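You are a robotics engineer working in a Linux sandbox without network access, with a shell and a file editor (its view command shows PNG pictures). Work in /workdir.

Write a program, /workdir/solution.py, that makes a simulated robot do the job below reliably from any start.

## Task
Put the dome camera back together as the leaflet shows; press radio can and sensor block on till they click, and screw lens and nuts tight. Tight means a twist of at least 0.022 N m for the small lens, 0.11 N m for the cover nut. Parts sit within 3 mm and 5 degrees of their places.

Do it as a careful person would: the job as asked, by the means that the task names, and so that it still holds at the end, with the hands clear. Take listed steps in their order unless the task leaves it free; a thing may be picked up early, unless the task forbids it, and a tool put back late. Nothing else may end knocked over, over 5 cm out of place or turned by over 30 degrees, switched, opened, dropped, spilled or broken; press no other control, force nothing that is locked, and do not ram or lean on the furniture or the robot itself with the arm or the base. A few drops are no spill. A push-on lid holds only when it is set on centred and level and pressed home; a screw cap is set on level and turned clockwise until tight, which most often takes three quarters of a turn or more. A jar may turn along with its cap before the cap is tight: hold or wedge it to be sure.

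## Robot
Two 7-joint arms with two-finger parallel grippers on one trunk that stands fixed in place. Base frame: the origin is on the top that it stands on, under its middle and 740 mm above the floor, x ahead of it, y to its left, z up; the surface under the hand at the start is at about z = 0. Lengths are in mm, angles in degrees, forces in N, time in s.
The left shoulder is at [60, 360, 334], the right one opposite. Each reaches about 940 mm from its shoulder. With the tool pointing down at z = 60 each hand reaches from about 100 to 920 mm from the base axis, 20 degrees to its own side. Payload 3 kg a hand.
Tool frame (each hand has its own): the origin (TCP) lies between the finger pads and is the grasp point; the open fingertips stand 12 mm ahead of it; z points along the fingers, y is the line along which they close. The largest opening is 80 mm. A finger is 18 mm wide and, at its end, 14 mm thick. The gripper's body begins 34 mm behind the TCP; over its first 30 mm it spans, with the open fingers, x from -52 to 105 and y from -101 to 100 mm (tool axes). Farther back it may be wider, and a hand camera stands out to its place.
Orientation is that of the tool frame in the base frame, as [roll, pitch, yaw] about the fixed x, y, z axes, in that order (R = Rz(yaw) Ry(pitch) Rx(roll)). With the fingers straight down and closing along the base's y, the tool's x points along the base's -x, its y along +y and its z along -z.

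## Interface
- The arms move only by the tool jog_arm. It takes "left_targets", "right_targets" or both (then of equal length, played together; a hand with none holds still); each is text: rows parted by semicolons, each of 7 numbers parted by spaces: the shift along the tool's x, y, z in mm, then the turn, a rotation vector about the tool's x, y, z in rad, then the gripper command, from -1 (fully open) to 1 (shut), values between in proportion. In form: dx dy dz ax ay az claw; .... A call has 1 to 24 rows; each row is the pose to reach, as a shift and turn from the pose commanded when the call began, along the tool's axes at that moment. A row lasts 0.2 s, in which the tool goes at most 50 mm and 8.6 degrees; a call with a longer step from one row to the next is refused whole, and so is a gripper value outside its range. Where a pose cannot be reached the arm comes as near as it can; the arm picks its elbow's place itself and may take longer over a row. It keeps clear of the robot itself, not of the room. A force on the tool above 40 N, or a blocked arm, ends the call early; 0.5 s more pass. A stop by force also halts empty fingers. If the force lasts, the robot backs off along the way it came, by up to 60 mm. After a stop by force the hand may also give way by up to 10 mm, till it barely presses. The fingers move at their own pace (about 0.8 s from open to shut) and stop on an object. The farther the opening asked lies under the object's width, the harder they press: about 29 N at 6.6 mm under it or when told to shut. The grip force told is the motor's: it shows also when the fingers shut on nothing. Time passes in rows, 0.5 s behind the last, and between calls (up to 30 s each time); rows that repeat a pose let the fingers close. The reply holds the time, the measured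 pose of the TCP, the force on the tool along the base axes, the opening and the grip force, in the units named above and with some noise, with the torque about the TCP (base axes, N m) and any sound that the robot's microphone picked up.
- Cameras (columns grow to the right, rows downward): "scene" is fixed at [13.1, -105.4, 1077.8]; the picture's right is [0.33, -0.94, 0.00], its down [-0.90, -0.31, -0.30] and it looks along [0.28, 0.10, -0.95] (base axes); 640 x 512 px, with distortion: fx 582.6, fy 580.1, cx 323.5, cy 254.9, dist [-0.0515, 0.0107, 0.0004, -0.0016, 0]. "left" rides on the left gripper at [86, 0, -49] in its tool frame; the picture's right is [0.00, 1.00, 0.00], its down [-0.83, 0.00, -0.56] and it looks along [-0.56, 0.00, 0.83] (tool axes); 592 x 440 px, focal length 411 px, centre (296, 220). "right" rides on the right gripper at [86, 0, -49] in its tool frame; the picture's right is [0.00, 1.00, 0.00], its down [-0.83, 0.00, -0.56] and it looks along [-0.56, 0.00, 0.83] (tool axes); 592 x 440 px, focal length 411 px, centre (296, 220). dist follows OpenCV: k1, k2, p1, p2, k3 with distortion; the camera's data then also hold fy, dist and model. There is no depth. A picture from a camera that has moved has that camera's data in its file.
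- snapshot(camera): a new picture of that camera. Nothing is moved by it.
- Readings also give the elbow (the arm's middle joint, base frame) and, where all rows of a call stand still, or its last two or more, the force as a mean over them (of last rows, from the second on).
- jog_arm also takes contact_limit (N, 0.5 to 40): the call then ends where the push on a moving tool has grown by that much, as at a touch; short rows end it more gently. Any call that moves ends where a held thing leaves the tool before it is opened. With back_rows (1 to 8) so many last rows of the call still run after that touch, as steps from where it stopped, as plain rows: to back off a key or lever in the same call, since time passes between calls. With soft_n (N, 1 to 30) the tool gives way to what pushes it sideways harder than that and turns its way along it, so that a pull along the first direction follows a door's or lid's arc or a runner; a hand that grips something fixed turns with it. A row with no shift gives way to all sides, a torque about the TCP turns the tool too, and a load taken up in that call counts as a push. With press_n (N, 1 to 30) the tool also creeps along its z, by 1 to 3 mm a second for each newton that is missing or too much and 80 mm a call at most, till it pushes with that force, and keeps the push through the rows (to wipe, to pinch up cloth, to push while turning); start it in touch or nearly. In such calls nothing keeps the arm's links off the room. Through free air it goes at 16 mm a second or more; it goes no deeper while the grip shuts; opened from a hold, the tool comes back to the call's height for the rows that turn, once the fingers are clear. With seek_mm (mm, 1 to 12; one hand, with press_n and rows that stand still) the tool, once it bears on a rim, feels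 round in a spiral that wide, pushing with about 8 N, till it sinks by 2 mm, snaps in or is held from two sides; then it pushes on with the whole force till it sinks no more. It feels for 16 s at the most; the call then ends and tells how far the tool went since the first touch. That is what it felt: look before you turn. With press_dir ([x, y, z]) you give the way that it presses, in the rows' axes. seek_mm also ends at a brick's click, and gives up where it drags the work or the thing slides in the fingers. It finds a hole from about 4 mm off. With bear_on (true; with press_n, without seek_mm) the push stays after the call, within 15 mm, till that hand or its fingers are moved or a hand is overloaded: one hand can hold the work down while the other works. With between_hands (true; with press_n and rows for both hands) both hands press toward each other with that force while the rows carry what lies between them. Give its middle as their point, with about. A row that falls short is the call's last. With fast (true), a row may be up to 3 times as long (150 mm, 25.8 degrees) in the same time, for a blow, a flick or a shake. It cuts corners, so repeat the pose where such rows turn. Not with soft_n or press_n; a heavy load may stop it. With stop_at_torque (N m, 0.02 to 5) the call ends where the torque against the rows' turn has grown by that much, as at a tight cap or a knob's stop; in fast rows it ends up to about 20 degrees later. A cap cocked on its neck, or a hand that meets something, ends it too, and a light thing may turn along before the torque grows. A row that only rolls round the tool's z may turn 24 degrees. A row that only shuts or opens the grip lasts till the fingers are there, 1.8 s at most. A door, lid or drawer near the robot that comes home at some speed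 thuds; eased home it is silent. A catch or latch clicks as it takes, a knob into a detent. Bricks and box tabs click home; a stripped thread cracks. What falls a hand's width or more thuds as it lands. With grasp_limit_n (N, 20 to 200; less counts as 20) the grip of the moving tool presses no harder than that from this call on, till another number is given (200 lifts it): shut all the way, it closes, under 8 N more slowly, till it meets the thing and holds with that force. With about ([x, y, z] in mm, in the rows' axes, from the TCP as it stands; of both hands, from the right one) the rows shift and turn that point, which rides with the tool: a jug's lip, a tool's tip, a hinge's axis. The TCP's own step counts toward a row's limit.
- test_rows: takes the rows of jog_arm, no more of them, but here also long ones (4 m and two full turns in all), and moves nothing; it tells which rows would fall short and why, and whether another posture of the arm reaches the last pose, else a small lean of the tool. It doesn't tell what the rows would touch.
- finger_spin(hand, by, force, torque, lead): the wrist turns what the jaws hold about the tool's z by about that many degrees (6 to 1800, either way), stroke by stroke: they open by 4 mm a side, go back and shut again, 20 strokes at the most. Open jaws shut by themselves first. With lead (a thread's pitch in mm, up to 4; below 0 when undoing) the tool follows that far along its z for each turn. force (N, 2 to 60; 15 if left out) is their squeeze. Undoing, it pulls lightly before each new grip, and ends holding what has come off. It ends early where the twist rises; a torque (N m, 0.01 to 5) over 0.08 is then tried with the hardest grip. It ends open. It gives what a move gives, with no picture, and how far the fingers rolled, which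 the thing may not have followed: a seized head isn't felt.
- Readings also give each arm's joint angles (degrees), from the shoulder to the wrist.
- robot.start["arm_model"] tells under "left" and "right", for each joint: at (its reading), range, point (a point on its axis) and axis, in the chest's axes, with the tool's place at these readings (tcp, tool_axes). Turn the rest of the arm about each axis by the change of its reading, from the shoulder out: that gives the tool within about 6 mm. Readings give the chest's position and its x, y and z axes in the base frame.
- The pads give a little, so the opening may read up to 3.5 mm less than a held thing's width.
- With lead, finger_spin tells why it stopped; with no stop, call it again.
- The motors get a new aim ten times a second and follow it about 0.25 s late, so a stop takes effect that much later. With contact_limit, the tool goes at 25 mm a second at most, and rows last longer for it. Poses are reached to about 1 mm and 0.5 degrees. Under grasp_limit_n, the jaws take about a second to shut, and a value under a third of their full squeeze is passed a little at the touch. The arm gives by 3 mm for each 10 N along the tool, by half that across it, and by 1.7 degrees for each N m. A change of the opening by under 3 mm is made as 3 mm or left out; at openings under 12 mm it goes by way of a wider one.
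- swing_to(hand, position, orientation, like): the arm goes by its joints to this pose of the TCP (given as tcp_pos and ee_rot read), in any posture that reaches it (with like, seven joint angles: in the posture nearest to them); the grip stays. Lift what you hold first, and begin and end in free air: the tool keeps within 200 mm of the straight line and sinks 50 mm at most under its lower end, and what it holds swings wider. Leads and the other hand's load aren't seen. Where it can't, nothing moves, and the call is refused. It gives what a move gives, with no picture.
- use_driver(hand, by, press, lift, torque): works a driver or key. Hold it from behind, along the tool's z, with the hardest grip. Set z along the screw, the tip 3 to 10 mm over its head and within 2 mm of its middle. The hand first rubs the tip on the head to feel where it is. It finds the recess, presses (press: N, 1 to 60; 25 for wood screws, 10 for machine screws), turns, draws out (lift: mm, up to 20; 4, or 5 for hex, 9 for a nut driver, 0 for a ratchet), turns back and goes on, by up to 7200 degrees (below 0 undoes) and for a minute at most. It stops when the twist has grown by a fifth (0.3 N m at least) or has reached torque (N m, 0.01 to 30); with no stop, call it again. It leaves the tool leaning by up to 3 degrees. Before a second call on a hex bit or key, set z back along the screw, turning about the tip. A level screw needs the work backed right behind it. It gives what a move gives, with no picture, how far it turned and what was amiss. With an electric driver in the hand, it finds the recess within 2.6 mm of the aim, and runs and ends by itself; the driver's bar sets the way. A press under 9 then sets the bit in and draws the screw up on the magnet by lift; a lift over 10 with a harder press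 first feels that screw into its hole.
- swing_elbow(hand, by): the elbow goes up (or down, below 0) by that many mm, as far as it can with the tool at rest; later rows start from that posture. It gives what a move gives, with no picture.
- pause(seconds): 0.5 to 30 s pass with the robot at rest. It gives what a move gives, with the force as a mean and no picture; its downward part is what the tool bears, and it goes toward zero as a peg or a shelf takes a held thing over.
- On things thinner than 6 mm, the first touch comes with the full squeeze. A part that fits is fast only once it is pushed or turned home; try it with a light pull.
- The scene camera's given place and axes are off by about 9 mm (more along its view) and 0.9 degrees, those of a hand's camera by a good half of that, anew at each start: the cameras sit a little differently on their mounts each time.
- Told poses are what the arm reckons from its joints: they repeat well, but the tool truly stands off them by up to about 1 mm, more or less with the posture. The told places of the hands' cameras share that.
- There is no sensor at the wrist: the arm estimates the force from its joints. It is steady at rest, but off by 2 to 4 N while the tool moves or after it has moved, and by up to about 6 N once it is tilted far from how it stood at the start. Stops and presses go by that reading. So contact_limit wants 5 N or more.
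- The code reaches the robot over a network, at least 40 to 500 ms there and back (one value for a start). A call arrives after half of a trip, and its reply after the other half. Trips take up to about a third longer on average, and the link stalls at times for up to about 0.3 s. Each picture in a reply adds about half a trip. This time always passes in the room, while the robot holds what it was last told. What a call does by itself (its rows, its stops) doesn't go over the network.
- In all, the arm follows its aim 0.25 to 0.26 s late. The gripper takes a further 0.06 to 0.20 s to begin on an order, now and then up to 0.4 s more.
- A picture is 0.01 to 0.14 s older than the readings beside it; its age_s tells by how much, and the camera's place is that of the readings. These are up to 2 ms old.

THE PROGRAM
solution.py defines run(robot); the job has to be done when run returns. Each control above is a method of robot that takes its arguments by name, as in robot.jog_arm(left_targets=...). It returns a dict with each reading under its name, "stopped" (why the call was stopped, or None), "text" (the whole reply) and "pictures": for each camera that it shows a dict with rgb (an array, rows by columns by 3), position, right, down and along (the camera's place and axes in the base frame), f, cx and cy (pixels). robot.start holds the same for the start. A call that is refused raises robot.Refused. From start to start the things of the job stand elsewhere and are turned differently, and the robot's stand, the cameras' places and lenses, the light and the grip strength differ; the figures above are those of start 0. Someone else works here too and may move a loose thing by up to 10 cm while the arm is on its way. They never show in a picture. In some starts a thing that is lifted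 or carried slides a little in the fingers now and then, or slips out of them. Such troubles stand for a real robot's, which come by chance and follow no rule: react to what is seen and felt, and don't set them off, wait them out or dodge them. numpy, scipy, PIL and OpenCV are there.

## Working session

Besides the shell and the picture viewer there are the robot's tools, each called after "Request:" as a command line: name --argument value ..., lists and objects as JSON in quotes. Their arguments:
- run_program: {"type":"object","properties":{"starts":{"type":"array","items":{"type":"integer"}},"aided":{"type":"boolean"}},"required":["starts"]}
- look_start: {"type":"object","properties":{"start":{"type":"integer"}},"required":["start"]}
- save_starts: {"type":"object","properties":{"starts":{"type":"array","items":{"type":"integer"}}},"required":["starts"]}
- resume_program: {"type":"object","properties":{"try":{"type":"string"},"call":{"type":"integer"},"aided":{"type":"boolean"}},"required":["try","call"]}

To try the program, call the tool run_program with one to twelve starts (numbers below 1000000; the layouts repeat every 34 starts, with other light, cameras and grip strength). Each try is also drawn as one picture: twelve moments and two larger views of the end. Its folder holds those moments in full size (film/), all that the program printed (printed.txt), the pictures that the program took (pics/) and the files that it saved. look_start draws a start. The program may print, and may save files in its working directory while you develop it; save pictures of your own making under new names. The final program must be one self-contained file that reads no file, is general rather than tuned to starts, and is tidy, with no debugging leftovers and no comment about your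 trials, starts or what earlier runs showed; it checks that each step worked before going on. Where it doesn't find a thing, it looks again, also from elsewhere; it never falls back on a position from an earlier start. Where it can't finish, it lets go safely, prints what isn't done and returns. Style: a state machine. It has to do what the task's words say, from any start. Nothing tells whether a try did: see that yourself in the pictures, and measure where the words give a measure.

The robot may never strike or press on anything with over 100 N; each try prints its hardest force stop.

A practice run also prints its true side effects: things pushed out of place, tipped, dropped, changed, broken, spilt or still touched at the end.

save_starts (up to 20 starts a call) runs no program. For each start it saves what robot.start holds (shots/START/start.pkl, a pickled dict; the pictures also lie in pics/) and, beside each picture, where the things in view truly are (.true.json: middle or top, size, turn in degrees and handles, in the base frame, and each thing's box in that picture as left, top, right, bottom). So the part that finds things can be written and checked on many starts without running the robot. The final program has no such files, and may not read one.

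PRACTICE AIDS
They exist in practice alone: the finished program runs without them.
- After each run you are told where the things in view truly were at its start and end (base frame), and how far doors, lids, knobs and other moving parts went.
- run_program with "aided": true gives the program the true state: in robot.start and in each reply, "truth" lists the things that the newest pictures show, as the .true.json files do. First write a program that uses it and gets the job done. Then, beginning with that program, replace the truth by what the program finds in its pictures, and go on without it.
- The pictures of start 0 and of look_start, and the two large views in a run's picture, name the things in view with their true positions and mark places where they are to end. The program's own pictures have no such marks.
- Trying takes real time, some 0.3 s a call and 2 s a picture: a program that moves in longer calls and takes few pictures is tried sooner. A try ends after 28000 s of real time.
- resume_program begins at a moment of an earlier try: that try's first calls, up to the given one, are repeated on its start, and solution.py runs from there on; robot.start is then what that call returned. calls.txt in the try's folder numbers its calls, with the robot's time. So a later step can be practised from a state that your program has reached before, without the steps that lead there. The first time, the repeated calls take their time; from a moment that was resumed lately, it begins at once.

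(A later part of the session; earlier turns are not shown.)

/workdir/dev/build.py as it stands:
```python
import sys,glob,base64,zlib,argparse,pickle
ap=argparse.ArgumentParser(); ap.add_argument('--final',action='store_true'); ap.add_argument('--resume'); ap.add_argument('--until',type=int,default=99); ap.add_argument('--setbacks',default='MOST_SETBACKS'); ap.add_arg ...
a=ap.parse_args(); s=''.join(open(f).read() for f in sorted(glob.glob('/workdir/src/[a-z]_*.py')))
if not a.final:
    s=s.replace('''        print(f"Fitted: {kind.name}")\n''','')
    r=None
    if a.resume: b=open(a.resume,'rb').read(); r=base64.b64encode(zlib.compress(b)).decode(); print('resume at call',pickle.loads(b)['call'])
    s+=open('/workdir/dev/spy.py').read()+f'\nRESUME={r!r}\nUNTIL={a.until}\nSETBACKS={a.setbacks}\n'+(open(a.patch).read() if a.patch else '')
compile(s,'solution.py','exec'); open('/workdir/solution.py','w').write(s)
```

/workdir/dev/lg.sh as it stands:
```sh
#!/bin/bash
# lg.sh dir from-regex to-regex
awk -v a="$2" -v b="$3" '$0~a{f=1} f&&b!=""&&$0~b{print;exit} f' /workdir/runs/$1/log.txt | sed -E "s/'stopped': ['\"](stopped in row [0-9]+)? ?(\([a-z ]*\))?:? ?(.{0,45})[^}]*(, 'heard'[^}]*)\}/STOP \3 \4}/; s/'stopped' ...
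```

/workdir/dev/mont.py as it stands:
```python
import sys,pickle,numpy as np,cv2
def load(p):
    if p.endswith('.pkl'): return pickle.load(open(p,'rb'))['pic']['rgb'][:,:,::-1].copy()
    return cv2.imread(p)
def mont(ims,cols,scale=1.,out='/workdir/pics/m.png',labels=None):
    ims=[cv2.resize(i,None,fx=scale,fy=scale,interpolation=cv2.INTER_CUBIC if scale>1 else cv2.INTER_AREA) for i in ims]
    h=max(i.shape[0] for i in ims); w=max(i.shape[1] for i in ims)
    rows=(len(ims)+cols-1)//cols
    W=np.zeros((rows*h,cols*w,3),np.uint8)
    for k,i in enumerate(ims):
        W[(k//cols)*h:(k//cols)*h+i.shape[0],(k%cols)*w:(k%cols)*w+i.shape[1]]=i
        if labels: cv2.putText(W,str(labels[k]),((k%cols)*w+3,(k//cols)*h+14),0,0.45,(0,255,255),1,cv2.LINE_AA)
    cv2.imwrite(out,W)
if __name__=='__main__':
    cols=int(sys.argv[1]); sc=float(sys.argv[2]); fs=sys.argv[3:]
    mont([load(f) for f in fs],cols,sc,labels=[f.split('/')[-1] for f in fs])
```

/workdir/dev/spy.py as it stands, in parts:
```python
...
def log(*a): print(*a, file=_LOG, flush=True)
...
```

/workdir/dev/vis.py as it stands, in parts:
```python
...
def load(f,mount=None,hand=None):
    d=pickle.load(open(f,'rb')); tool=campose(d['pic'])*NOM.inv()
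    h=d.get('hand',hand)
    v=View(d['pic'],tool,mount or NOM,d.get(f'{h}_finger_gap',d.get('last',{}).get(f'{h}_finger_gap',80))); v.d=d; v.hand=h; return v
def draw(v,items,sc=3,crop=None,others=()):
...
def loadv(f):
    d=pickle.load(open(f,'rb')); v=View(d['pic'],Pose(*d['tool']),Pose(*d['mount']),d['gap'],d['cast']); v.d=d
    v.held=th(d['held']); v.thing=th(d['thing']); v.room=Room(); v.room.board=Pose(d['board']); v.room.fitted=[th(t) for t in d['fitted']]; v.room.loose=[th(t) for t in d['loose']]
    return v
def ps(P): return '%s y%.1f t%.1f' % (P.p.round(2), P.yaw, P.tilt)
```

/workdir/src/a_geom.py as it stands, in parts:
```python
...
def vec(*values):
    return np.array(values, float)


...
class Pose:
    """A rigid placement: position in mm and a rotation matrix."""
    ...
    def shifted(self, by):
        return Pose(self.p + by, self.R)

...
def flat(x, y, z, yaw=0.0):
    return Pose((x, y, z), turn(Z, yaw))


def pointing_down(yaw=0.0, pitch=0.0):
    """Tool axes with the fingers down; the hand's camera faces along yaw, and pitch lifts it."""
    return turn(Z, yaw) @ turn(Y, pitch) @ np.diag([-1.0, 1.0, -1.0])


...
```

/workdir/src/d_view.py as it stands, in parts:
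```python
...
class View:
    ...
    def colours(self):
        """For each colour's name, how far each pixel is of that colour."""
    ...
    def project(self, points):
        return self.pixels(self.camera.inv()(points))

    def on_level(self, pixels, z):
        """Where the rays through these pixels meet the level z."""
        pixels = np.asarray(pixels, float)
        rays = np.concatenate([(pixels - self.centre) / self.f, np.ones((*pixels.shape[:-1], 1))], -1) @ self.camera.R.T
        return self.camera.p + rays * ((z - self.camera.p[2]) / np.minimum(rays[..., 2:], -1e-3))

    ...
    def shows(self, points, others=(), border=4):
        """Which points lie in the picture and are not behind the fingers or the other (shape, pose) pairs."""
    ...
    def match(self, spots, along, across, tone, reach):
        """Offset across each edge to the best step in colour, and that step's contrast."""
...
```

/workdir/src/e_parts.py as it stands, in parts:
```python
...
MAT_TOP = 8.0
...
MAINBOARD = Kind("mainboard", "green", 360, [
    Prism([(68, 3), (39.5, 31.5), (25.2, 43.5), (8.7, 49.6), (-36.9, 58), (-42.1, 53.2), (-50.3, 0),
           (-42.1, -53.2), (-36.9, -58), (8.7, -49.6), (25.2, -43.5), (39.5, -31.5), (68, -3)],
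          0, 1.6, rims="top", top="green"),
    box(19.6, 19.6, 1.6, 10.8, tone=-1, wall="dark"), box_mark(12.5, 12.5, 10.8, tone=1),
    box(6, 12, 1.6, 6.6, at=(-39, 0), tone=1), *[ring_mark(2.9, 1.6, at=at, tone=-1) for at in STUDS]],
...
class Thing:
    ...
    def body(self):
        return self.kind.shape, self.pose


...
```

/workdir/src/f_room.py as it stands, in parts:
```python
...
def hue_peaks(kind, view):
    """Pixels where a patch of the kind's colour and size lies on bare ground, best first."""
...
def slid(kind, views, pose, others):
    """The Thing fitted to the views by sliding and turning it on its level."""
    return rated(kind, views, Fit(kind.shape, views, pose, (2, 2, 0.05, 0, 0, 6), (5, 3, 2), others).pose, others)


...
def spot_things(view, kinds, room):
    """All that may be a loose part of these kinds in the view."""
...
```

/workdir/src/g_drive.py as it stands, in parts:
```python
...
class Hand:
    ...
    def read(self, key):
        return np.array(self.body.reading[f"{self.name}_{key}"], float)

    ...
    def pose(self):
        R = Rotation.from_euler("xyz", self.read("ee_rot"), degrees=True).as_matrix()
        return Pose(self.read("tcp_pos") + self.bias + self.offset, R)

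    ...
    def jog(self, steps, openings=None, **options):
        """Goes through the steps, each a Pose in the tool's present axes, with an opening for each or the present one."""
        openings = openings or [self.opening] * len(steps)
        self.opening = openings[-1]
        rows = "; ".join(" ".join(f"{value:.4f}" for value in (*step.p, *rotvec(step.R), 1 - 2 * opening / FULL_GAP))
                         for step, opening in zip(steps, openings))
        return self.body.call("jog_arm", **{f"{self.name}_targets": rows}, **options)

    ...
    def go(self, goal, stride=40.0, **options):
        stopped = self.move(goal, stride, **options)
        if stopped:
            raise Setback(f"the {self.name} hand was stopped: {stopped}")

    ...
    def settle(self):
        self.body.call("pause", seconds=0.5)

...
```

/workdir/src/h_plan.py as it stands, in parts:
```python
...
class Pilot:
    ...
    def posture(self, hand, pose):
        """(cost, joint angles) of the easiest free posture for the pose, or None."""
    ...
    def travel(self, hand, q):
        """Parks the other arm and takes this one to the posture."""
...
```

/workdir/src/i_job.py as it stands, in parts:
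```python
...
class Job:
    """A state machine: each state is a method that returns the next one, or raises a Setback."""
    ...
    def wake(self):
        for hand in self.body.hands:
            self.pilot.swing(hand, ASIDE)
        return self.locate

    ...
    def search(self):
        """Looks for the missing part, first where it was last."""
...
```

View /workdir/pics/m.png

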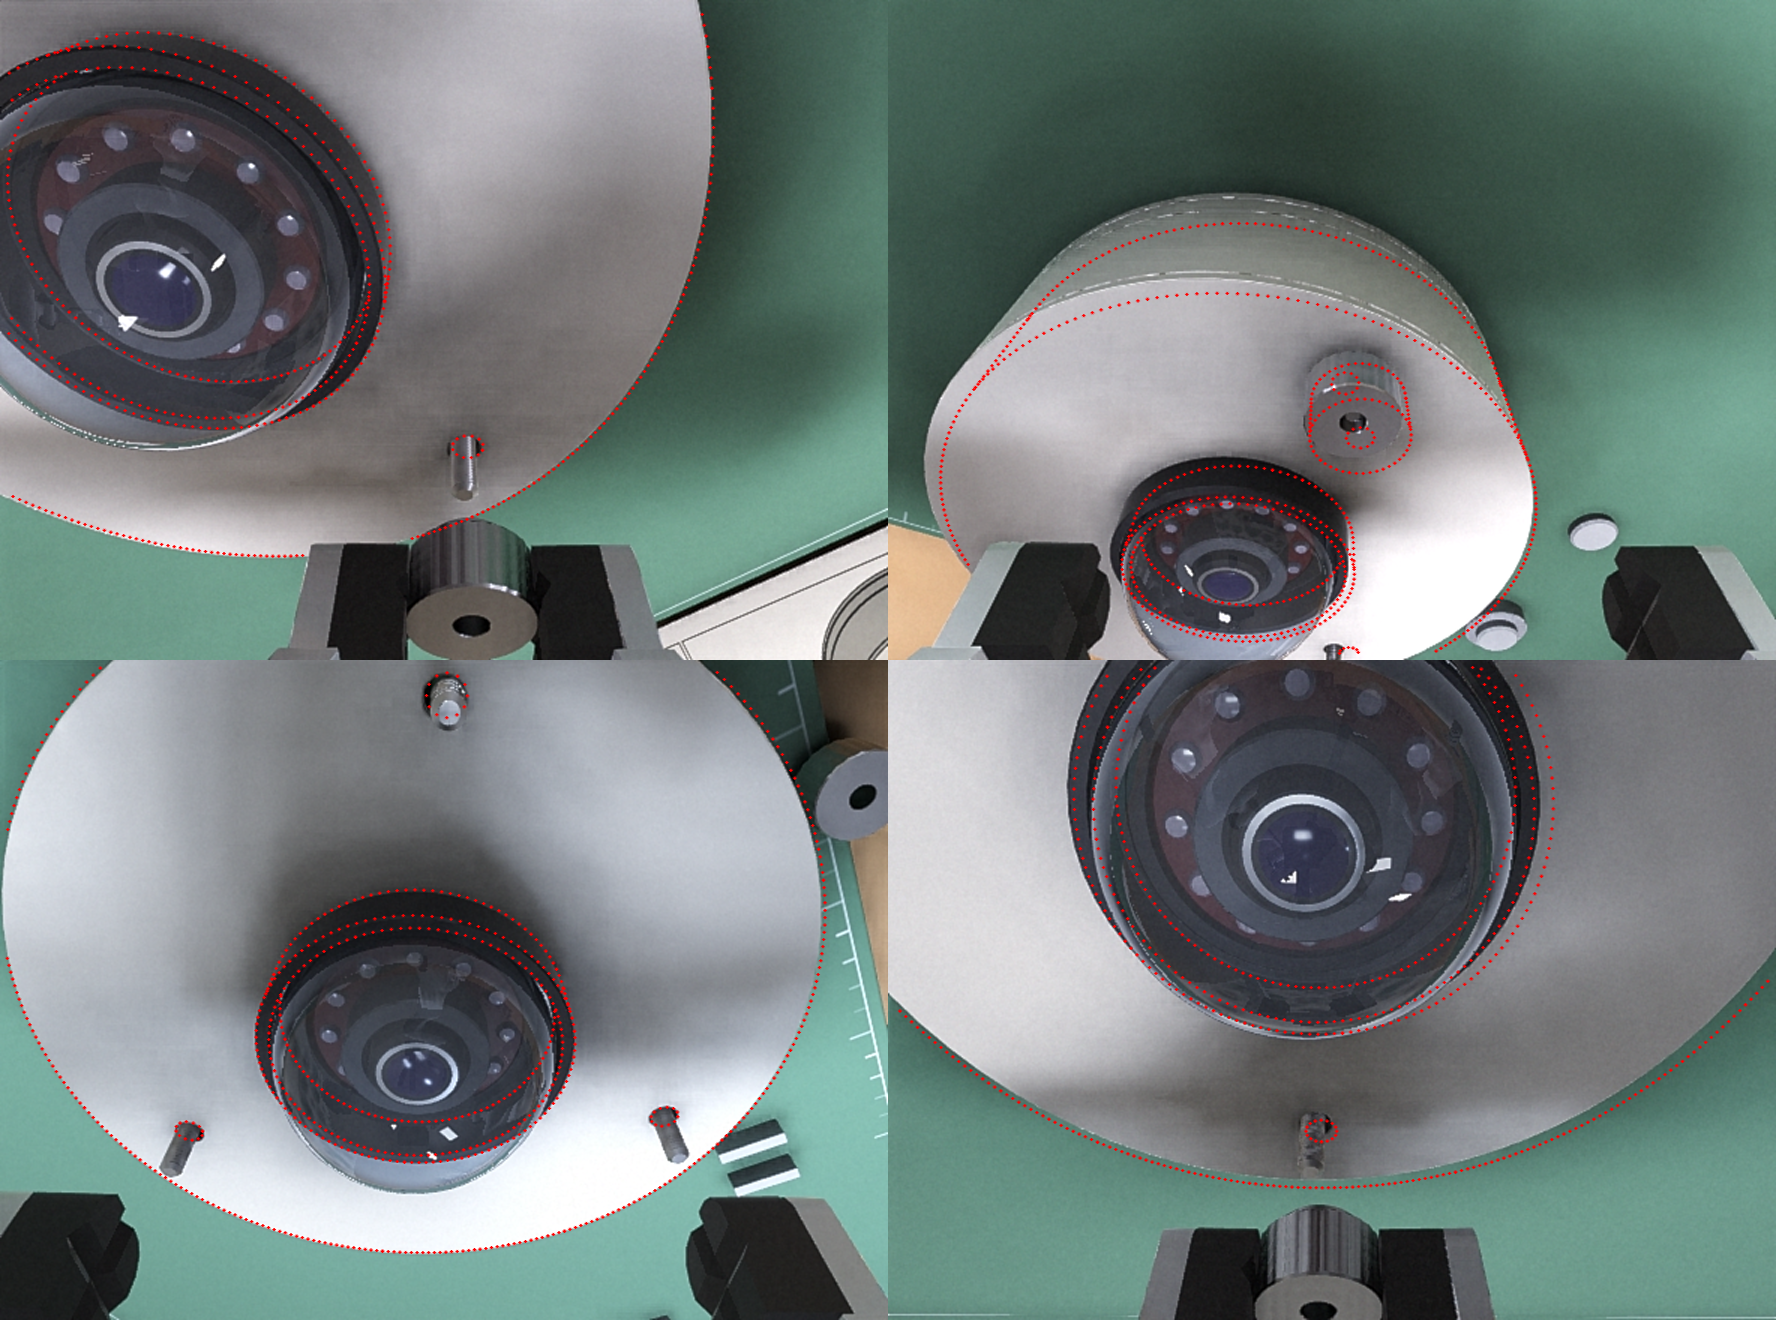

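```bash
cd /workdir/dev; cat t25.py; python3 t25.py 018_start1 2>&1 | tail -22
cat > p_jit.py <<'E'
def run(robot):
    _N['model'] = robot.start['arm_model']; J = _N['job'] = Job(robot)
    J.wake(); J.room.board = Pose((300,-100,8))
    rng = np.random.default_rng(1); out=[]
    for hand in J.body.hands[::-1]:
      for k in range(5):
        goal = Pose((300+rng.uniform(-40,70), -100+rng.uniform(-60,60), 170), pointing_down(rng.uniform(0,360)))
        f = J.pilot.posture(hand, goal.shifted(30*Z))
        if not f: continue
        J.pilot.travel(hand, f[1])
        def e(): return (hand.pose.p-goal.p)
        for mode in 'ABC':
            hand.go(goal.shifted(vec(*rng.uniform(-2,2,2),30))); hand.go(goal.shifted(vec(*rng.uniform(-1,1,2),10)), stride=20); hand.settle(); L=[e()]
            def step(d, n=1, **o):
                R=hand.pose.R.T
                hand.jog([Pose(R@(d*(i+1)/n)) for i in range(n)], **o); L.append(e())
            if mode=='A':
                for i in range(6): step(vec(0,0,-2))
                hand.settle(); L.append(e())
            if mode=='B':
                for i in range(6): step(vec(*(-0.6*e()[:2]),-1.5))
                step(vec(0,0,-6),3,contact_limit=6)
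            if mode=='C':
                step(vec(0,0,-3))
                for i in range(5): step(vec(*(-1.0*e()[:2]),0))
                step(vec(0,0,-6),3,contact_limit=6)
            print(hand.name[0],k,mode,' '.join('%.1f,%.1f'%tuple(x[:2]) for x in L),'|',' '.join('%.1f'%x[2] for x in L))
E
python3 build.py --patch p_jit.py
```

```text
import re,sys,numpy as np
np.set_printoptions(precision=1,suppress=True,linewidth=200,sign=' ')
for run in sys.argv[1:]:
    L=open(f'/workdir/runs/{run}/log.txt').read().split('\n')
    for i,l in enumerate(L):
        if l.startswith('ALIGN'):
            P=[];name=l[7:16]
            for m in L[i+1:]:
                if m.startswith(('RELOC','RECOV')): P=[];break
                r=re.search(r'#\d+ \S+ (\w+) (\w) .*p\[([^]]*)\]',m)
                if r: P.append((r[1],np.array(r[3].split(),float))); h=r[2]
                if 'sink' in m: break
            if P:
                ref=P[5][1]
                print(run[-4:],name,h,' '.join(('' if k=='jog_a' else '~')+str((p-ref)[:2]) for k,p in P[2:8]),m[7:])
art1 loudspeak l [ 0.  0.] ~[ 0.1  0. ] [ 0.  -0.1] ~[ 0.  0.] [-0.2 -0.6]  True height 0.2
art1 desiccant l [-1.   0.6] ~[-1.   0.6] [ 0.1 -0.1] ~[ 0.  0.] [ 0.   0.1]  True height 0.1
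art1 power boa l [-0.4 -0.4] ~[-0.3 -0.4] [-0.1 -0.1] ~[ 0.  0.] [ 0.  -0.2]  True height 0.8
art1 brass spa r [ 1.  -0.5] ~[ 1.  -0.3] [-0.1 -0.1] ~[ 0.  0.] [ 0.  -0.3] [ 0.5 -0.2]  True height 0.3
art1 brass spa l [-0.3 -0.5] ~[-0.3 -0.4] [ 0.1  0.1] ~[ 0.  0.] [ 0.  -0.1] [-0.1 -0.3]  True height 0.3
art1 brass spa l [ 0.7  1.2] ~[ 0.7  1. ] [-0.1  0. ] ~[ 0.  0.] [ 0.1 -0.3] [ 0.3 -0.4]  False height 2.1
art1 mainboard l [-0.4 -1.3] ~[-0.4 -1.2] [ 0.1  0.1] ~[ 0.  0.] [ 0.  -1.3]  True height -0.2
art1 sensor bl l [ 1.  -0.6] ~[ 1.  -0.7] [-0.1  0.1] ~[ 0.  0.] [ 0.5 -0.4]  True height 1.8
art1 radio can l [-0.2 -0.2] ~[-0.1 -0.1] [-0.2  0.1] ~[ 0.  0.] [ 0.1  0. ]  True height -0.0
art1 small len l [-0.1 -0.2] ~[-0.1 -0.1] [ 0.  -0.2] ~[ 0.  0.] [ 0.  -0.2]  True height 1.6
art1 infrared  l [-0.2 -0.4] ~[-0.2 -0.3] [ 0.  0.] ~[ 0.  0.] [-0.1 -0.5]  True height 0.1
art1 lens hood l [-0.2 -0.8] ~[-0.1 -0.9] [ 0.2  0.2] ~[ 0.  0.] [ 0.3  0.3]  True height 0.3
art1 black lin l [ 0.9  0.7] ~[ 0.9  0.9] [-0.1 -0.2] ~[ 0.  0.] [ 0.3 -0.3]  True height 0.9
art1 clear bub l [-1.  -0.6] ~[-0.9 -0.6] [ 0.1 -0.2] ~[ 0.  0.] [-0.3 -0.3]  True height 0.2
art1 dome cove r [ 0.8 -0.7] ~[ 1.  -0.5] [ 0.1  0.1] ~[ 0.  0.] [ 1.   0.1] [ 0.9  0.5]  True height 1.2
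art1 cover nut r [-0.2 -0.1] ~[-0.2 -0.1] [ 0.  -0.2] ~[ 0.  0.] [ 0.   0.1] ~[ 0.   0.1]  False height 10.8
art1 cover nut l [-0.1  0. ] ~[-0.1  0. ] [ 0.  -0.2] ~[ 0.  0.] [ 0.  -0.4] ~[ 0.  -0.4]  False height 12.6
```

Request:
run_program --starts '[1]'

```text
start 1: the program ran to its end; ended at 313 s after 317 calls; force stops 0; side effects: none; picture: runs/019_start1/film.png
truly, at the start (base frame, mm): power board middle [281.0, -15.0, 15.0], turned -42.0 degrees; desiccant block middle [195.0, 84.0, 14.0], turned -162.0 degrees; small loudspeaker middle [444.0, -151.0, 14.0], turned -47.0 degrees; brass spacer middle [183.0, -147.0, 10.0], turned -170.0 degrees; brass spacer middle [154.0, 71.0, 10.0], turned -160.0 degrees; brass spacer middle [291.0, 213.0, 18.0], turned 43.0 degrees; camera mainboard middle [339.0, 100.0, 20.0], turned -90.0 degrees; infrared ring middle [245.0, -290.0, 18.0], turned -90.0 degrees; lens hood middle [310.0, -399.0, 13.0], turned -122.0 degrees; black liner middle [385.0, -300.0, 20.0], turned -90.0 degrees; clear bubble middle [466.0, -291.0, 27.0], turned -100.0 degrees; dome cover middle [462.0, -500.0, 30.0], turned 119.0 degrees; radio can middle [367.0, -27.0, 14.0], turned -124.0 degrees; sensor block middle [471.0, 63.0, 19.0], turned -63.0 degrees; small lens middle [337.0, 211.0, 17.0], turned -22.0 degrees; cover nut middle [149.0, -246.0, 7.0], turned -133.0 degrees
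truly, at the end (base frame, mm): power board middle [281.0, -15.0, 15.0], turned -42.0 degrees; desiccant block middle [195.0, 84.0, 14.0], turned -162.0 degrees; brass spacer middle [183.0, -147.0, 10.0], turned -170.0 degrees; brass spacer middle [154.0, 71.0, 10.0], turned -160.0 degrees; brass spacer middle [291.0, 213.0, 18.0], turned 43.0 degrees; camera mainboard middle [339.0, 100.0, 20.0], turned -90.0 degrees; infrared ring middle [245.0, -290.0, 18.0], turned -90.0 degrees; lens hood middle [310.0, -399.0, 13.0], turned -122.0 degrees; black liner middle [385.0, -300.0, 20.0], turned -90.0 degrees; clear bubble middle [466.0, -291.0, 27.0], turned -100.0 degrees; dome cover middle [462.0, -500.0, 30.0], turned 119.0 degrees; sensor block middle [471.0, 63.0, 19.0], turned -63.0 degrees; cover nut middle [149.0, -246.0, 7.0], turned -133.0 degrees; cover nut middle [299.0, -554.0, 15.0], turned -113.0 degrees; cover nut middle [275.0, -462.0, 15.0], turned 146.0 degrees; dome base middle [300.0, -155.0, 38.0], turned -90.0 degrees
3,0.1 0.7,-0.3 -0.2,0.2 -0.2,0.2 -0.1,0.1 | 10.2 7.5 7.7 7.6 7.5 7.6 7.6 1.1
r 3 A 0.4,0.8 0.4,0.8 0.3,0.8 0.4,0.8 0.4,0.7 0.4,0.6 0.6,0.8 0.7,0.8 | 9.4 7.4 5.5 3.4 1.3 -0.3 -2.3 -2.2
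r 3 B -0.8,-1.0 -0.0,-0.2 -0.1,-0.1 -0.1,-0.3 -0.0,-0.2 -0.0,-0.0 -0.0,0.1 -0.8,0.6 | 9.7 8.9 6.9 6.0 4.3 2.4 1.4 -5.1
r 3 C 1.0,0.4 1.2,0.5 -0.5,-0.1 -0.5,-0.1 1.0,0.2 -0.5,-0.2 -0.4,-0.2 -0.2,-0.2 | 9.9 6.7 6.7 6.7 6.5 6.6 6.6 1.3
r 4 A -0.0,-1.1 -0.2,-1.2 -0.1,-1.1 0.1,-1.1 -0.1,-0.9 -0.0,-1.1 -0.2,-1.2 -0.2,-1.1 | 10.0 8.4 5.8 3.8 1.8 -0.3 -2.4 -2.2
r 4 B 0.7,-0.9 1.3,-0.2 -0.4,-0.1 -0.0,-0.2 -0.1,-0.2 -0.1,0.0 -0.0,0.0 0.3,-0.1 | 10.4 8.3 6.7 5.3 3.8 2.3 0.6 -5.4
r 4 C 0.1,-0.4 0.3,-0.2 -0.7,0.1 0.2,-0.1 0.2,-0.1 0.1,-0.1 0.2,-0.1 -0.2,0.0 | 10.5 7.6 7.7 7.6 7.6 7.6 7.6 1.8
l 0 A 0.4,-0.3 0.3,-0.3 0.3,-0.2 0.5,-0.2 0.3,0.1 0.5,-0.1 0.3,0.1 0.3,-0.0 | 10.9 8.5 6.4 4.4 2.7 0.5 -1.0 -0.9
l 0 B 0.7,-0.9 0.2,0.3 0.2,0.4 0.1,-0.2 0.3,-0.3 -0.5,0.2 -0.2,-0.2 -0.1,-0.4 | 9.9 8.8 7.2 5.4 3.9 2.5 1.1 -5.0
l 0 C 0.2,-0.4 0.2,-0.5 0.2,-0.5 -0.9,0.1 0.7,0.4 0.1,-0.4 -0.2,0.5 -0.4,0.4 | 9.6 6.1 6.2 6.5 6.3 6.3 6.2 0.0
l 1 A -0.9,-1.0 -0.8,-1.0 -0.8,-1.1 -0.5,-1.2 -0.6,-1.2 -0.8,-1.4 -0.8,-1.6 -0.7,-1.6 | 9.6 7.3 6.0 3.5 1.5 0.1 -1.8 -1.7
l 1 B 0.1,0.4 0.3,0.4 0.4,0.1 0.3,-0.1 0.5,-0.0 -0.7,0.1 0.4,-0.3 0.4,-0.3 | 10.2 8.6 7.2 5.5 4.4 2.4 1.3 -4.9
l 1 C 0.4,0.2 0.8,0.5 -0.7,-0.1 0.5,0.6 -0.1,-0.6 -0.0,-0.6 -0.4,0.8 -0.3,0.7 | 10.3 7.2 7.4 7.5 7.2 7.3 7.5 0.9
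l 2 A -0.2,-0.3 -0.2,-0.1 -0.2,-0.4 -0.3,-0.1 -0.2,-0.0 -0.4,-0.1 -0.2,-0.0 -0.2,-0.0 | 10.1 7.9 5.8 3.8 2.0 0.0 -1.6 -1.6
l 2 B -0.1,-0.6 0.2,-0.5 0.1,-0.7 0.3,0.2 0.1,-0.0 0.0,-0.2 -0.5,0.4 -0.7,0.1 | 10.1 8.3 7.2 5.3 4.4 2.4 0.3 -4.7
l 2 C 0.4,-0.4 0.3,-0.0 0.3,-0.0 0.4,-0.0 -0.3,0.1 -0.2,0.1 -0.2,0.1 -0.5,-0.7 | 10.2 7.8 7.8 7.8 7.0 7.0 7.0 1.5
l 3 A -1.1,-1.1 -1.1,-1.1 -1.4,-1.2 -1.1,-1.2 -0.6,-0.7 -0.4,-0.8 -0.5,-0.8 -0.5,-0.8 | 10.0 7.9 5.3 4.2 1.4 0.1 -2.4 -2.3
l 3 B -0.4,0.1 -0.3,-0.3 -0.4,-0.3 0.2,0.5 -0.3,-0.4 0.3,0.6 0.2,-0.3 0.4,0.0 | 9.4 8.2 6.1 4.8 3.8 2.2 0.7 -5.2
l 3 C 0.8,0.7 0.8,0.5 0.4,-0.3 -0.6,0.3 0.5,-0.4 0.4,-0.3 -0.7,0.1 -0.5,0.3 | 10.5 7.8 7.9 7.6 7.4 7.4 7.6 1.9
l 4 A -0.8,-0.5 -0.8,-0.4 -0.9,-0.4 -0.9,-0.3 -0.9,-0.5 -0.9,-0.3 -0.6,-0.9 -0.7,-0.9 | 10.6 8.2 6.1 4.0 1.9 0.0 -1.3 -1.3
l 4 B 0.1,0.7 0.3,0.9 -0.3,-0.0 0.5,-0.5 0.2,-0.6 -0.1,0.8 -0.3,-0.3 0.2,-0.2 | 10.1 7.9 6.9 5.2 4.1 2.0 0.8 -5.0
l 4 C 0.6,-1.0 0.6,-1.0 -0.5,-0.4 0.1,0.4 0.1,0.4 0.5,-0.9 -0.1,0.5 -0.0,0.5 | 10.6 7.5 7.5 7.3 7.3 7.3 7.4 1.7
```

```bash
cd /workdir/dev; grep -n "loose" ../runs/018_start4/log.txt | cut -c1-420 | sed -n '1,9p'; ./lg.sh 018_start4 'CHOOSE .desiccant' 'RECOVER' | grep -v "^  #" | head -50; python3 - <<'E'
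import json,glob
print(glob.glob('/workdir/shots/4/*')[:5])
for f in glob.glob('/workdir/shots/4/pics/*scene*.true.json'):
    d=json.load(open(f)); 
    for t in (d if isinstance(d,list) else d.get('things',d)): print(t['name'],t.get('centre'),t.get('yaw'),t.get('tilt'))
E
```

```text
53:  loose [('senblo', 459, 139, 0, 1.15), ('braspa', 293, 330, 0, 1.32), ('smalen', 430, 189, 0, 0.91), ('radcan', 540, 147, 0, 0.78), ('covnut', 302, 253, 90, 0.67)]
57:  loose [('senblo', 459, 139, 0, 1.15), ('braspa', 293, 330, 0, 1.32), ('braspa', 249, 191, 0, 1.02), ('braspa', 117, 197, 0, 0.9), ('radcan', 297, 201, 90, 1.03), ('smalen', 430, 189, 0, 0.91), ('covnut', 302, 253, 90, 0.67), ('covnut', 214, 108, 90, 0.62), ('covnut', 182, 92, 90, 0.52)]
61:  loose [('powboa', 197, 99, 0, 1.11), ('senblo', 459, 139, 0, 1.15), ('braspa', 293, 330, 0, 1.32), ('braspa', 249, 191, 0, 1.02), ('desblo', 178, -162, 0, 0.73), ('braspa', 117, 197, 0, 0.9), ('radcan', 297, 201, 90, 1.03), ('smalen', 430, 189, 0, 0.91), ('lenhoo', 50, -29, 90, 0.64), ('loulou', 47, 5, 90, 0.58), ('covnut', 302, 253, 90, 0.67), ('covnut', 239, 75, 90, 0.47)]
65:  loose [('powboa', 197, 99, 0, 1.11), ('senblo', 459, 139, 0, 1.15), ('braspa', 293, 330, 0, 1.32), ('loulou', 412, 6, 0, 1.19), ('braspa', 249, 191, 0, 1.02), ('desblo', 178, -162, 0, 0.73), ('braspa', 117, 197, 0, 0.9), ('radcan', 297, 201, 90, 1.03), ('smalen', 429, 189, 0, 0.95), ('lenhoo', 50, -29, 90, 0.64), ('covnut', 302, 253, 90, 0.67), ('covnut', 463, -9, 90, 0.53), ('covnut', 407, -189, 90, 0.52)]
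70:  loose [('powboa', 197, 99, 0, 1.11), ('senblo', 459, 139, 0, 1.15), ('clebub', 470, -142, 0, 1.28), ('braspa', 293, 330, 0, 1.32), ('loulou', 412, 7, 0, 1.21), ('blalin', 384, -199, 0, 0.97), ('braspa', 249, 191, 0, 1.02), ('desblo', 178, -162, 0, 0.73), ('braspa', 117, 197, 0, 0.9), ('radcan', 297, 201, 90, 1.03), ('lenhoo', 309, -189, 0, 0.96), ('smalen', 429, 189, 0, 0.95), ('covnut', 302, 253, 90, 0.67), ('c
74:  loose [('powboa', 197, 99, 0, 1.11), ('senblo', 459, 139, 0, 1.15), ('clebub', 470, -142, 0, 1.28), ('infrin', 245, -190, 0, 1.04), ('braspa', 293, 330, 0, 1.32), ('desblo', 177, -166, 0, 0.95), ('loulou', 412, 7, 0, 1.21), ('blalin', 384, -199, 0, 0.97), ('covnut', 99, -200, 0, 1.29), ('braspa', 249, 191, 0, 1.02), ('braspa', 117, 197, 0, 0.9), ('radcan', 297, 201, 90, 1.03), ('lenhoo', 309, -189, 0, 0.96), ('s
78:  loose [('powboa', 197, 99, 0, 1.11), ('senblo', 459, 139, 0, 1.15), ('clebub', 470, -142, 0, 1.28), ('infrin', 245, -190, 0, 1.04), ('braspa', 293, 330, 0, 1.32), ('desblo', 177, -166, 0, 0.95), ('covnut', 243, -389, 0, 1.31), ('loulou', 412, 7, 0, 1.21), ('blalin', 384, -199, 0, 0.97), ('covnut', 99, -200, 0, 1.29), ('braspa', 249, 191, 0, 1.02), ('covnut', 272, -278, 0, 1.19), ('braspa', 117, 197, 0, 0.9), ('r
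82:  loose [('blalin', 385, -197, 0, 1.64), ('powboa', 197, 99, 0, 1.11), ('senblo', 459, 139, 0, 1.15), ('clebub', 470, -142, 0, 1.28), ('infrin', 245, -190, 0, 1.04), ('domcov', 419, -412, 0, 1.22), ('braspa', 293, 330, 0, 1.32), ('desblo', 177, -166, 0, 0.95), ('covnut', 243, -389, 0, 1.31), ('loulou', 412, 7, 0, 1.21), ('covnut', 99, -200, 0, 1.29), ('braspa', 249, 191, 0, 1.02), ('covnut', 272, -278, 0, 1.19), (
CHOOSE [desiccant block] real 335
INSPECT [desiccant block] real 335
  PIC v025
  identify desiccant block 1 [ 182.62 -167.75    6.58] y-97.2 t34.5 1.11
  PIC v026
  identify desiccant block 2 [ 183.07 -167.56    6.17] y-97.2 t38.9 1.02
  recognised True desiccant block [ 183.07 -167.56    6.17] y-97.2 t38.9 1.02
  plan ('left', False, 143, np.float64(30.1), 46, ([ 173.38, -166.28,   18.84]), ([ 0.,  0., -1.]), 81, ([439.24,   1.09,  24.08]), ([ 0.31,  0.54, -0.78]))
APPROACH [desiccant block] real 355
  PIC v027
  recognised True desiccant block [ 183.05 -167.59    5.55] y-97.3 t36.5 1.35
  plan ('left', False, 132, np.float64(30.1), 49, ([ 173.58, -166.29,   18.37]), ([ 0.,  0., -1.]), 67, ([439.36,   1.43,  24.14]), ([-0.51,  0.3 , -0.8 ]))
PICK [desiccant block] real 360
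CARRY [desiccant block] real 377
   via [ 54.  27.   3. 113.   2.  58.  37.] from [ 76.  20.   2. 130.  -1.  30.  71.] to [ 37.  36.   5. 102.   4.  78.   9.]
SET_DOWN [desiccant block] real 384
  PIC v028
   bare True
INSPECT [desiccant block] real 399
  PIC v029
  identify desiccant block 1 [438.73   1.29   8.  ] y60.4 t0.0 1.15
  recognised True desiccant block [438.73   1.29   8.  ] y60.4 t0.0 1.15
  plan ('left', True, 44, 18, 23, ([438.73,   1.29,  25.  ]), ([ 0.,  0., -1.]), 12, ([313.8 , -91.19,  31.  ]), ([ 0.,  0., -1.]))
APPROACH [desiccant block] real 404
  PIC v030
  recognised True desiccant block [439.15   1.72   8.01] y60.5 t0.0 1.29
  plan ('left', True, 32, 18, 12, ([439.15,   1.72,  25.01]), ([ 0.,  0., -1.]), 10, ([313.8 , -91.19,  31.  ]), ([ 0.,  0., -1.]))
PICK [desiccant block] real 410
  SETBACK the fingers met something beside the desiccant block
RECOVER [desiccant block] real 424
['/workdir/shots/4/start.pkl', '/workdir/shots/4/pics']
power board [198.0, 98.0, 15.0] -173.0 0
desiccant block [180.0, -167.0, 10.0] 172.0 36
small loudspeaker [412.0, 6.0, 14.0] 2.0 0
brass spacer [249.0, 191.0, 18.0] -175.0 0
brass spacer [117.0, 196.0, 10.0] 151.0 0
brass spacer [294.0, 330.0, 18.0] -114.0 0
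camera mainboard [339.0, 200.0, 20.0] -90.0 0
infrared ring [245.0, -190.0, 18.0] -90.0 0
lens hood [310.0, -190.0, 13.0] -90.0 0
black liner [385.0, -200.0, 20.0] -90.0 0
clear bubble [471.0, -143.0, 27.0] -123.0 0
dome cover [420.0, -414.0, 30.0] 160.0 0
radio can [463.0, -10.0, 14.0] -137.0 0
sensor block [459.0, 138.0, 19.0] 100.0 0
small lens [430.0, 188.0, 17.0] 27.0 0
cover nut [273.0, -280.0, 15.0] 42.0 0
```

```bash
cd /workdir/dev; cat > t26.py <<'E'
from vis import *
ims=[]
for a in sys.argv[1:]:
    v=loadv('../runs/'+a+'.pkl'); items=[t.body for t in v.room.loose+v.room.fitted]
    ims.append(draw(v,items,1.3)); print(a,v.d['state'])
while len(ims)%2: ims.append(ims[-1]*0)
cv2.imwrite('../pics/m.png',np.vstack([np.hstack(ims[i:i+2]) for i in range(0,len(ims),2)]))
E
python3 t26.py 018_start4/v016 018_start4/v017 018_start4/v028 018_start4/v030; grep -n "PIC\|loose" ../runs/018_start4/log.txt | cut -c1-30 | sed -n '12,24p'
```

```text
018_start4/v016 survey
018_start4/v017 survey
018_start4/v028 set_down
018_start4/v030 approach
46:  PIC v012
52:  PIC v013
53:  loose [('senblo', 459, 13
56:  PIC v014
57:  loose [('senblo', 459, 13
60:  PIC v015
61:  loose [('powboa', 197, 99
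64:  PIC v016
65:  loose [('powboa', 197, 99
69:  PIC v017
70:  loose [('powboa', 197, 99
73:  PIC v018
74:  loose [('powboa', 197, 99
```

View /workdir/pics/m.png

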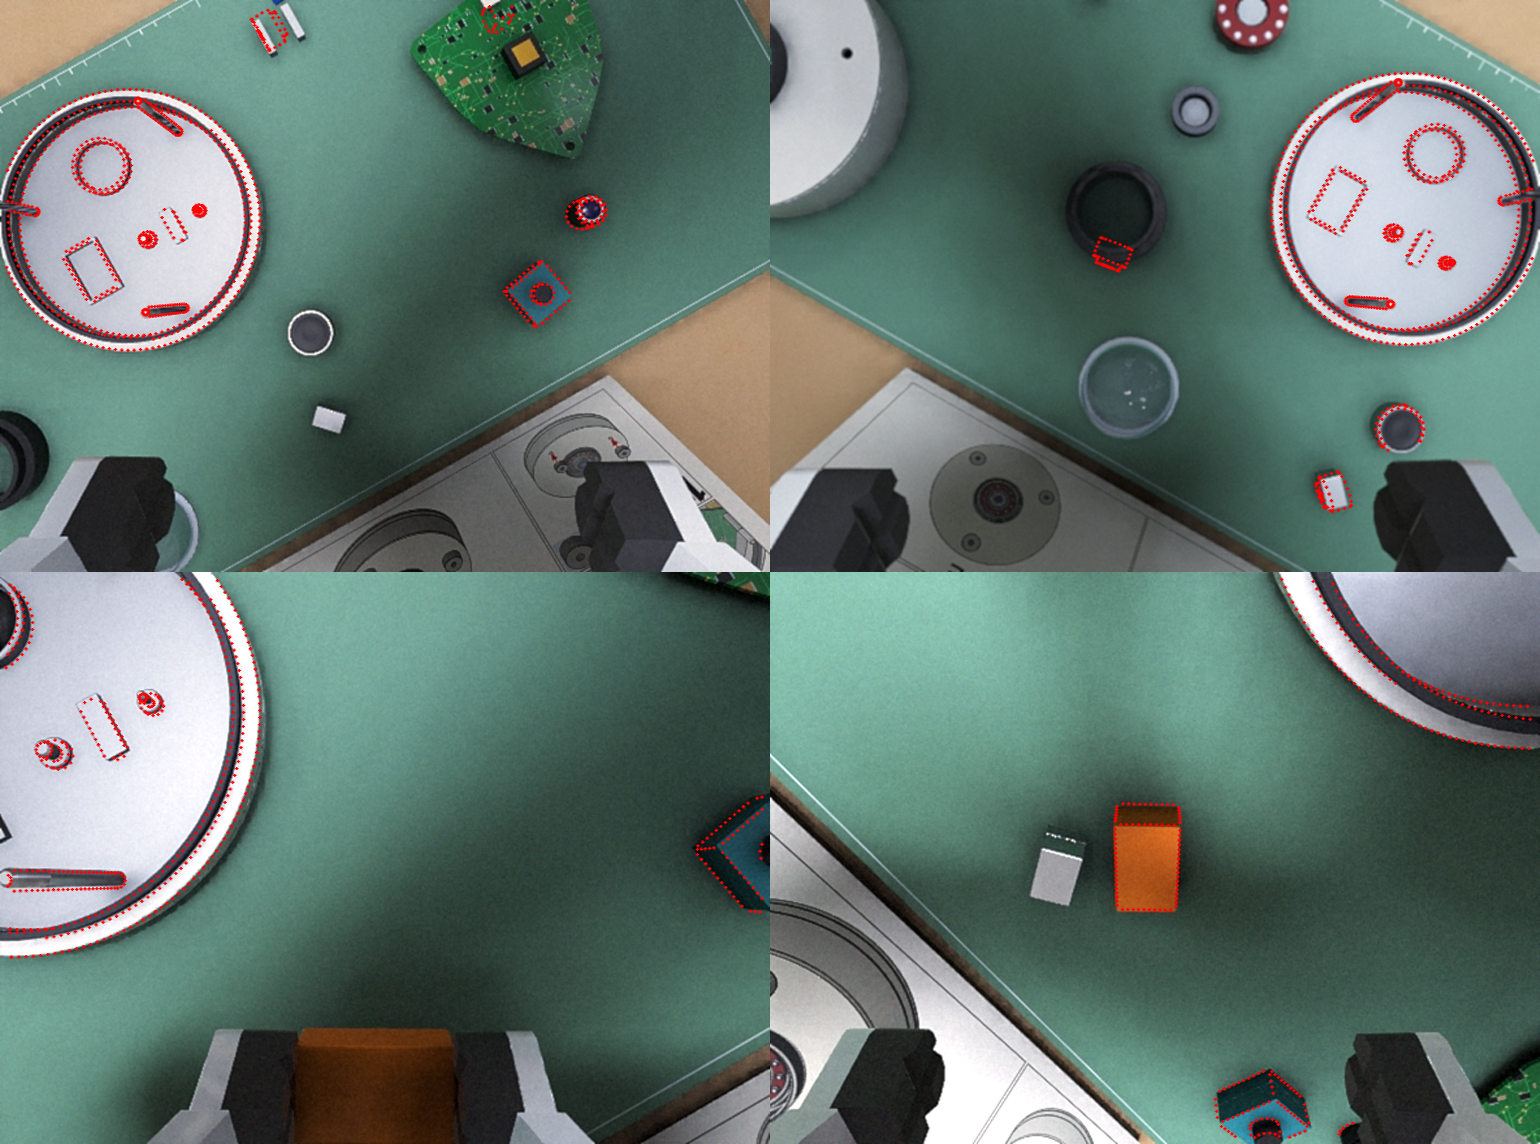

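```bash
cd /workdir/dev; cat > t27.py <<'E'
from vis import *
ims=[]
for run in ('018_start1','018_start4','018_start14','018_start22'):
  for f in sorted(glob.glob(f'../runs/{run}/v0[12]*.pkl')):
    v=loadv(f)
    if v.d['state']!='survey': continue
    T=[t for t in v.d['truth'] if 'mainboard' in t['name']]
    P=v.room.board((30,255,12))
    if not v.shows(P[None])[0]: continue
    pk=hue_peaks(MAINBOARD,v); sp=v.on_level(pk,MAT_TOP+5)
    L=spot_things(v,[MAINBOARD],v.room)
    print(f[8:],v.cast,v.project(P),sp[:3,:2].round().tolist(),P.round(),[(ps(t.pose),round(t.score,2)) for t in L], round(slid(MAINBOARD,[v],flat(*v.room.board((39-9,255,6.4))),()).score,2))
    ims.append(np.hstack([cv2.resize(v.image[:,:,::-1],None,fx=.6,fy=.6),cv2.resize(np.dstack([v.colours['green']]*3)*255,None,fx=.6,fy=.6)]))
while len(ims)%2: ims.append(ims[-1]*0)
cv2.imwrite('../pics/m.png',np.vstack([np.hstack(ims[i:i+2]) for i in range(0,len(ims),2)]))
E
python3 t27.py
```

```text
018_start1/v013.pkl [0.   0.07] [158.81 176.24] [[304.0, 94.0]] [330. 101.  20.] [('[329.69 101.22  14.4 ] y-0.3 t0.0', 0.62)] 0.62
018_start1/v016.pkl [0.   0.07] [479.68 115.79] [[330.0, 101.0]] [330. 101.  20.] [('[330.47 101.41  14.4 ] y-0.2 t0.0', 1.38)] 1.38
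018_start4/v013.pkl [-0.04  0.1 ] [190.31 119.6 ] [] [329. 200.  20.] [] 0.42
018_start4/v016.pkl [-0.04  0.1 ] [402.41  44.26] [[292.0, 212.0]] [329. 200.  20.] [] 1.2
018_start14/v013.pkl [-0.04  0.1 ] [156.4  188.36] [[301.0, 144.0]] [330. 152.  20.] [('[329.88 151.16  14.4 ] y0.2 t0.0', 0.59)] 0.59
018_start14/v016.pkl [-0.04  0.1 ] [478.71 126.08] [[324.0, 149.0]] [330. 152.  20.] [('[328.9  151.49  14.4 ] y0.2 t0.0', 1.28)] 1.28
018_start22/v013.pkl [-0.01  0.08] [197.45 116.03] [] [330. 200.  20.] [] 0.59
018_start22/v016.pkl [-0.01  0.08] [415.3   40.15] [[295.0, 210.0]] [330. 200.  20.] [] 1.19[ WARN:0@5.597] global loadsave.cpp:1063 imwrite_ Unsupported depth image for selected encoder is fallbacked to CV_8U.
```

View /workdir/pics/m.png

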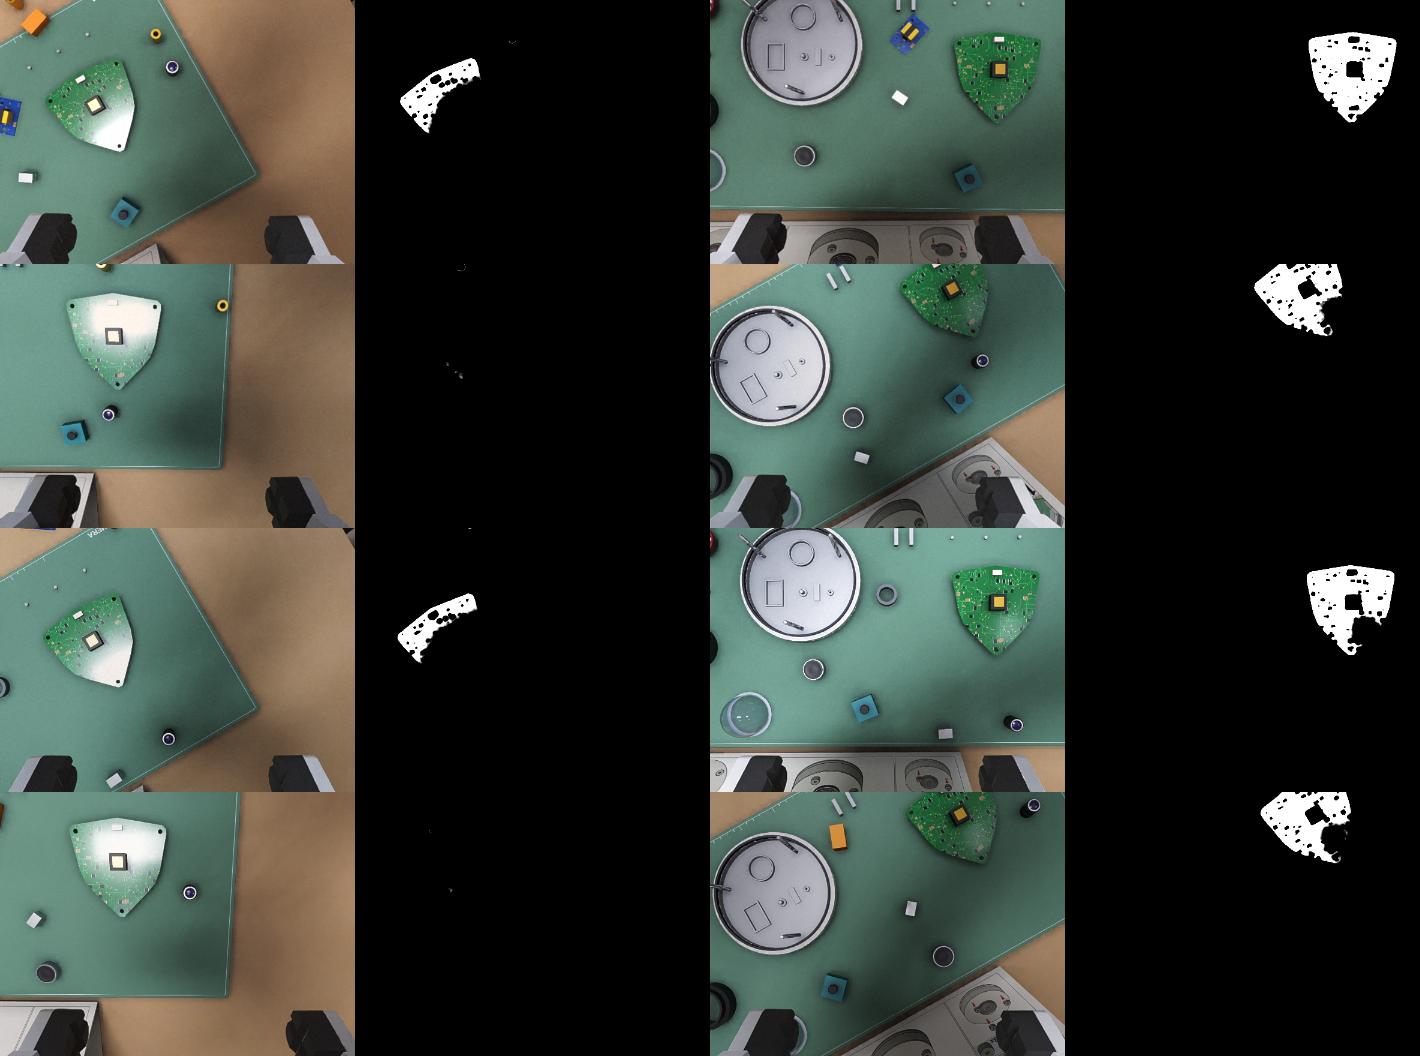

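```bash
cd /workdir/runs; python3 - <<'E'
import glob,re
for f in sorted(glob.glob('0*/log.txt')):
    L=open(f).read().split('\n'); picks=0; t0=None; out=[]; st=''
    for l in L:
        if re.match(r'[A-Z_]+ \[',l): st=l.split(' real')[0]
        m=re.search(r'#\d+ (\S+) (\w+) (\w) .*p\[([^]]*)\]',l)
        if m and "'grasp_limit_n': 200" in l and st.startswith('PICK'): picks+=1; t0=float(m[1]); p0=m[4]
        if m and 'left the tool' in l: out.append((st,picks,round(float(m[1])-(t0 or 0),1),m[4]))
        if 'held True' in l:
            d=re.search(r'd \[([^]]*)\]',l)[1].split()
            if abs(float(d[2]))>1.8: out.append(('slide',st,picks,d[2]))
    if picks>2 or out: print(f[:-8],'picks',picks,out)
E
grep -il "slip\|dropped" */printed.txt | head; ls 018_start1
```

```text
018_start1 picks 25 [('CARRY [desiccant block]', 3, 3.8, '405.  -80.6  98.9'), ('slide', 'ALIGN [radio can]', 12, '7.99'), ('PICK [cover nut]', 20, 2.4, ' 149.2 -244.6  105.4'), ('SCREW [cover nut]', 22, 36.1, ' 270.3 -101.    74.4')]
018_start14 picks 18 []
018_start22 picks 21 []
018_start4 picks 3 []
calls.txt
film
film.png
log.txt
pics
printed.txt
solution.py
state00.pkl
state01.pkl
state02.pkl
state03.pkl
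state04.pkl
state05.pkl
state06.pkl
state07.pkl
state08.pkl
state09.pkl
state10.pkl
state11.pkl
state12.pkl
state13.pkl
state14.pkl
state15.pkl
state16.pkl
v001.pkl
v002.pkl
v003.pkl
v004.pkl
v005.pkl
v006.pkl
v007.pkl
v008.pkl
v009.pkl
v010.pkl
v011.pkl
v012.pkl
v013.pkl
v014.pkl
v015.pkl
v016.pkl
v017.pkl
v018.pkl
v019.pkl
v020.pkl
v021.pkl
v022.pkl
v023.pkl
v024.pkl
v025.pkl
v026.pkl
v027.pkl
v028.pkl
v029.pkl
v030.pkl
v031.pkl
v032.pkl
v033.pkl
v034.pkl
v035.pkl
v036.pkl
v037.pkl
v038.pkl
v039.pkl
v040.pkl
v041.pkl
v042.pkl
v043.pkl
v044.pkl
v045.pkl
v046.pkl
v047.pkl
v048.pkl
v049.pkl
v050.pkl
v051.pkl
v052.pkl
v053.pkl
v054.pkl
v055.pkl
v056.pkl
v057.pkl
v058.pkl
v059.pkl
v060.pkl
v061.pkl
v062.pkl
v063.pkl
v064.pkl
v065.pkl
v066.pkl
v067.pkl
v068.pkl
v069.pkl
v070.pkl
v071.pkl
v072.pkl
v073.pkl
v074.pkl
v075.pkl
v076.pkl
v077.pkl
v078.pkl
v079.pkl
v080.pkl
v081.pkl
v082.pkl
v083.pkl
v084.pkl
v085.pkl
v086.pkl
v087.pkl
v088.pkl
v089.pkl
v090.pkl
v091.pkl
v092.pkl
v093.pkl
v094.pkl
v095.pkl
v096.pkl
v097.pkl
v098.pkl
v099.pkl
v100.pkl
v101.pkl
v102.pkl
v103.pkl
v104.pkl
v105.pkl
v106.pkl
v107.pkl
v108.pkl
v109.pkl
v110.pkl
v111.pkl
v112.pkl
v113.pkl
v114.pkl
v115.pkl
v116.pkl
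v117.pkl
v118.pkl
v119.pkl
v120.pkl
v121.pkl
v122.pkl
v123.pkl
v124.pkl
v125.pkl
v126.pkl
v127.pkl
v128.pkl
v129.pkl
v130.pkl
v131.pkl
```

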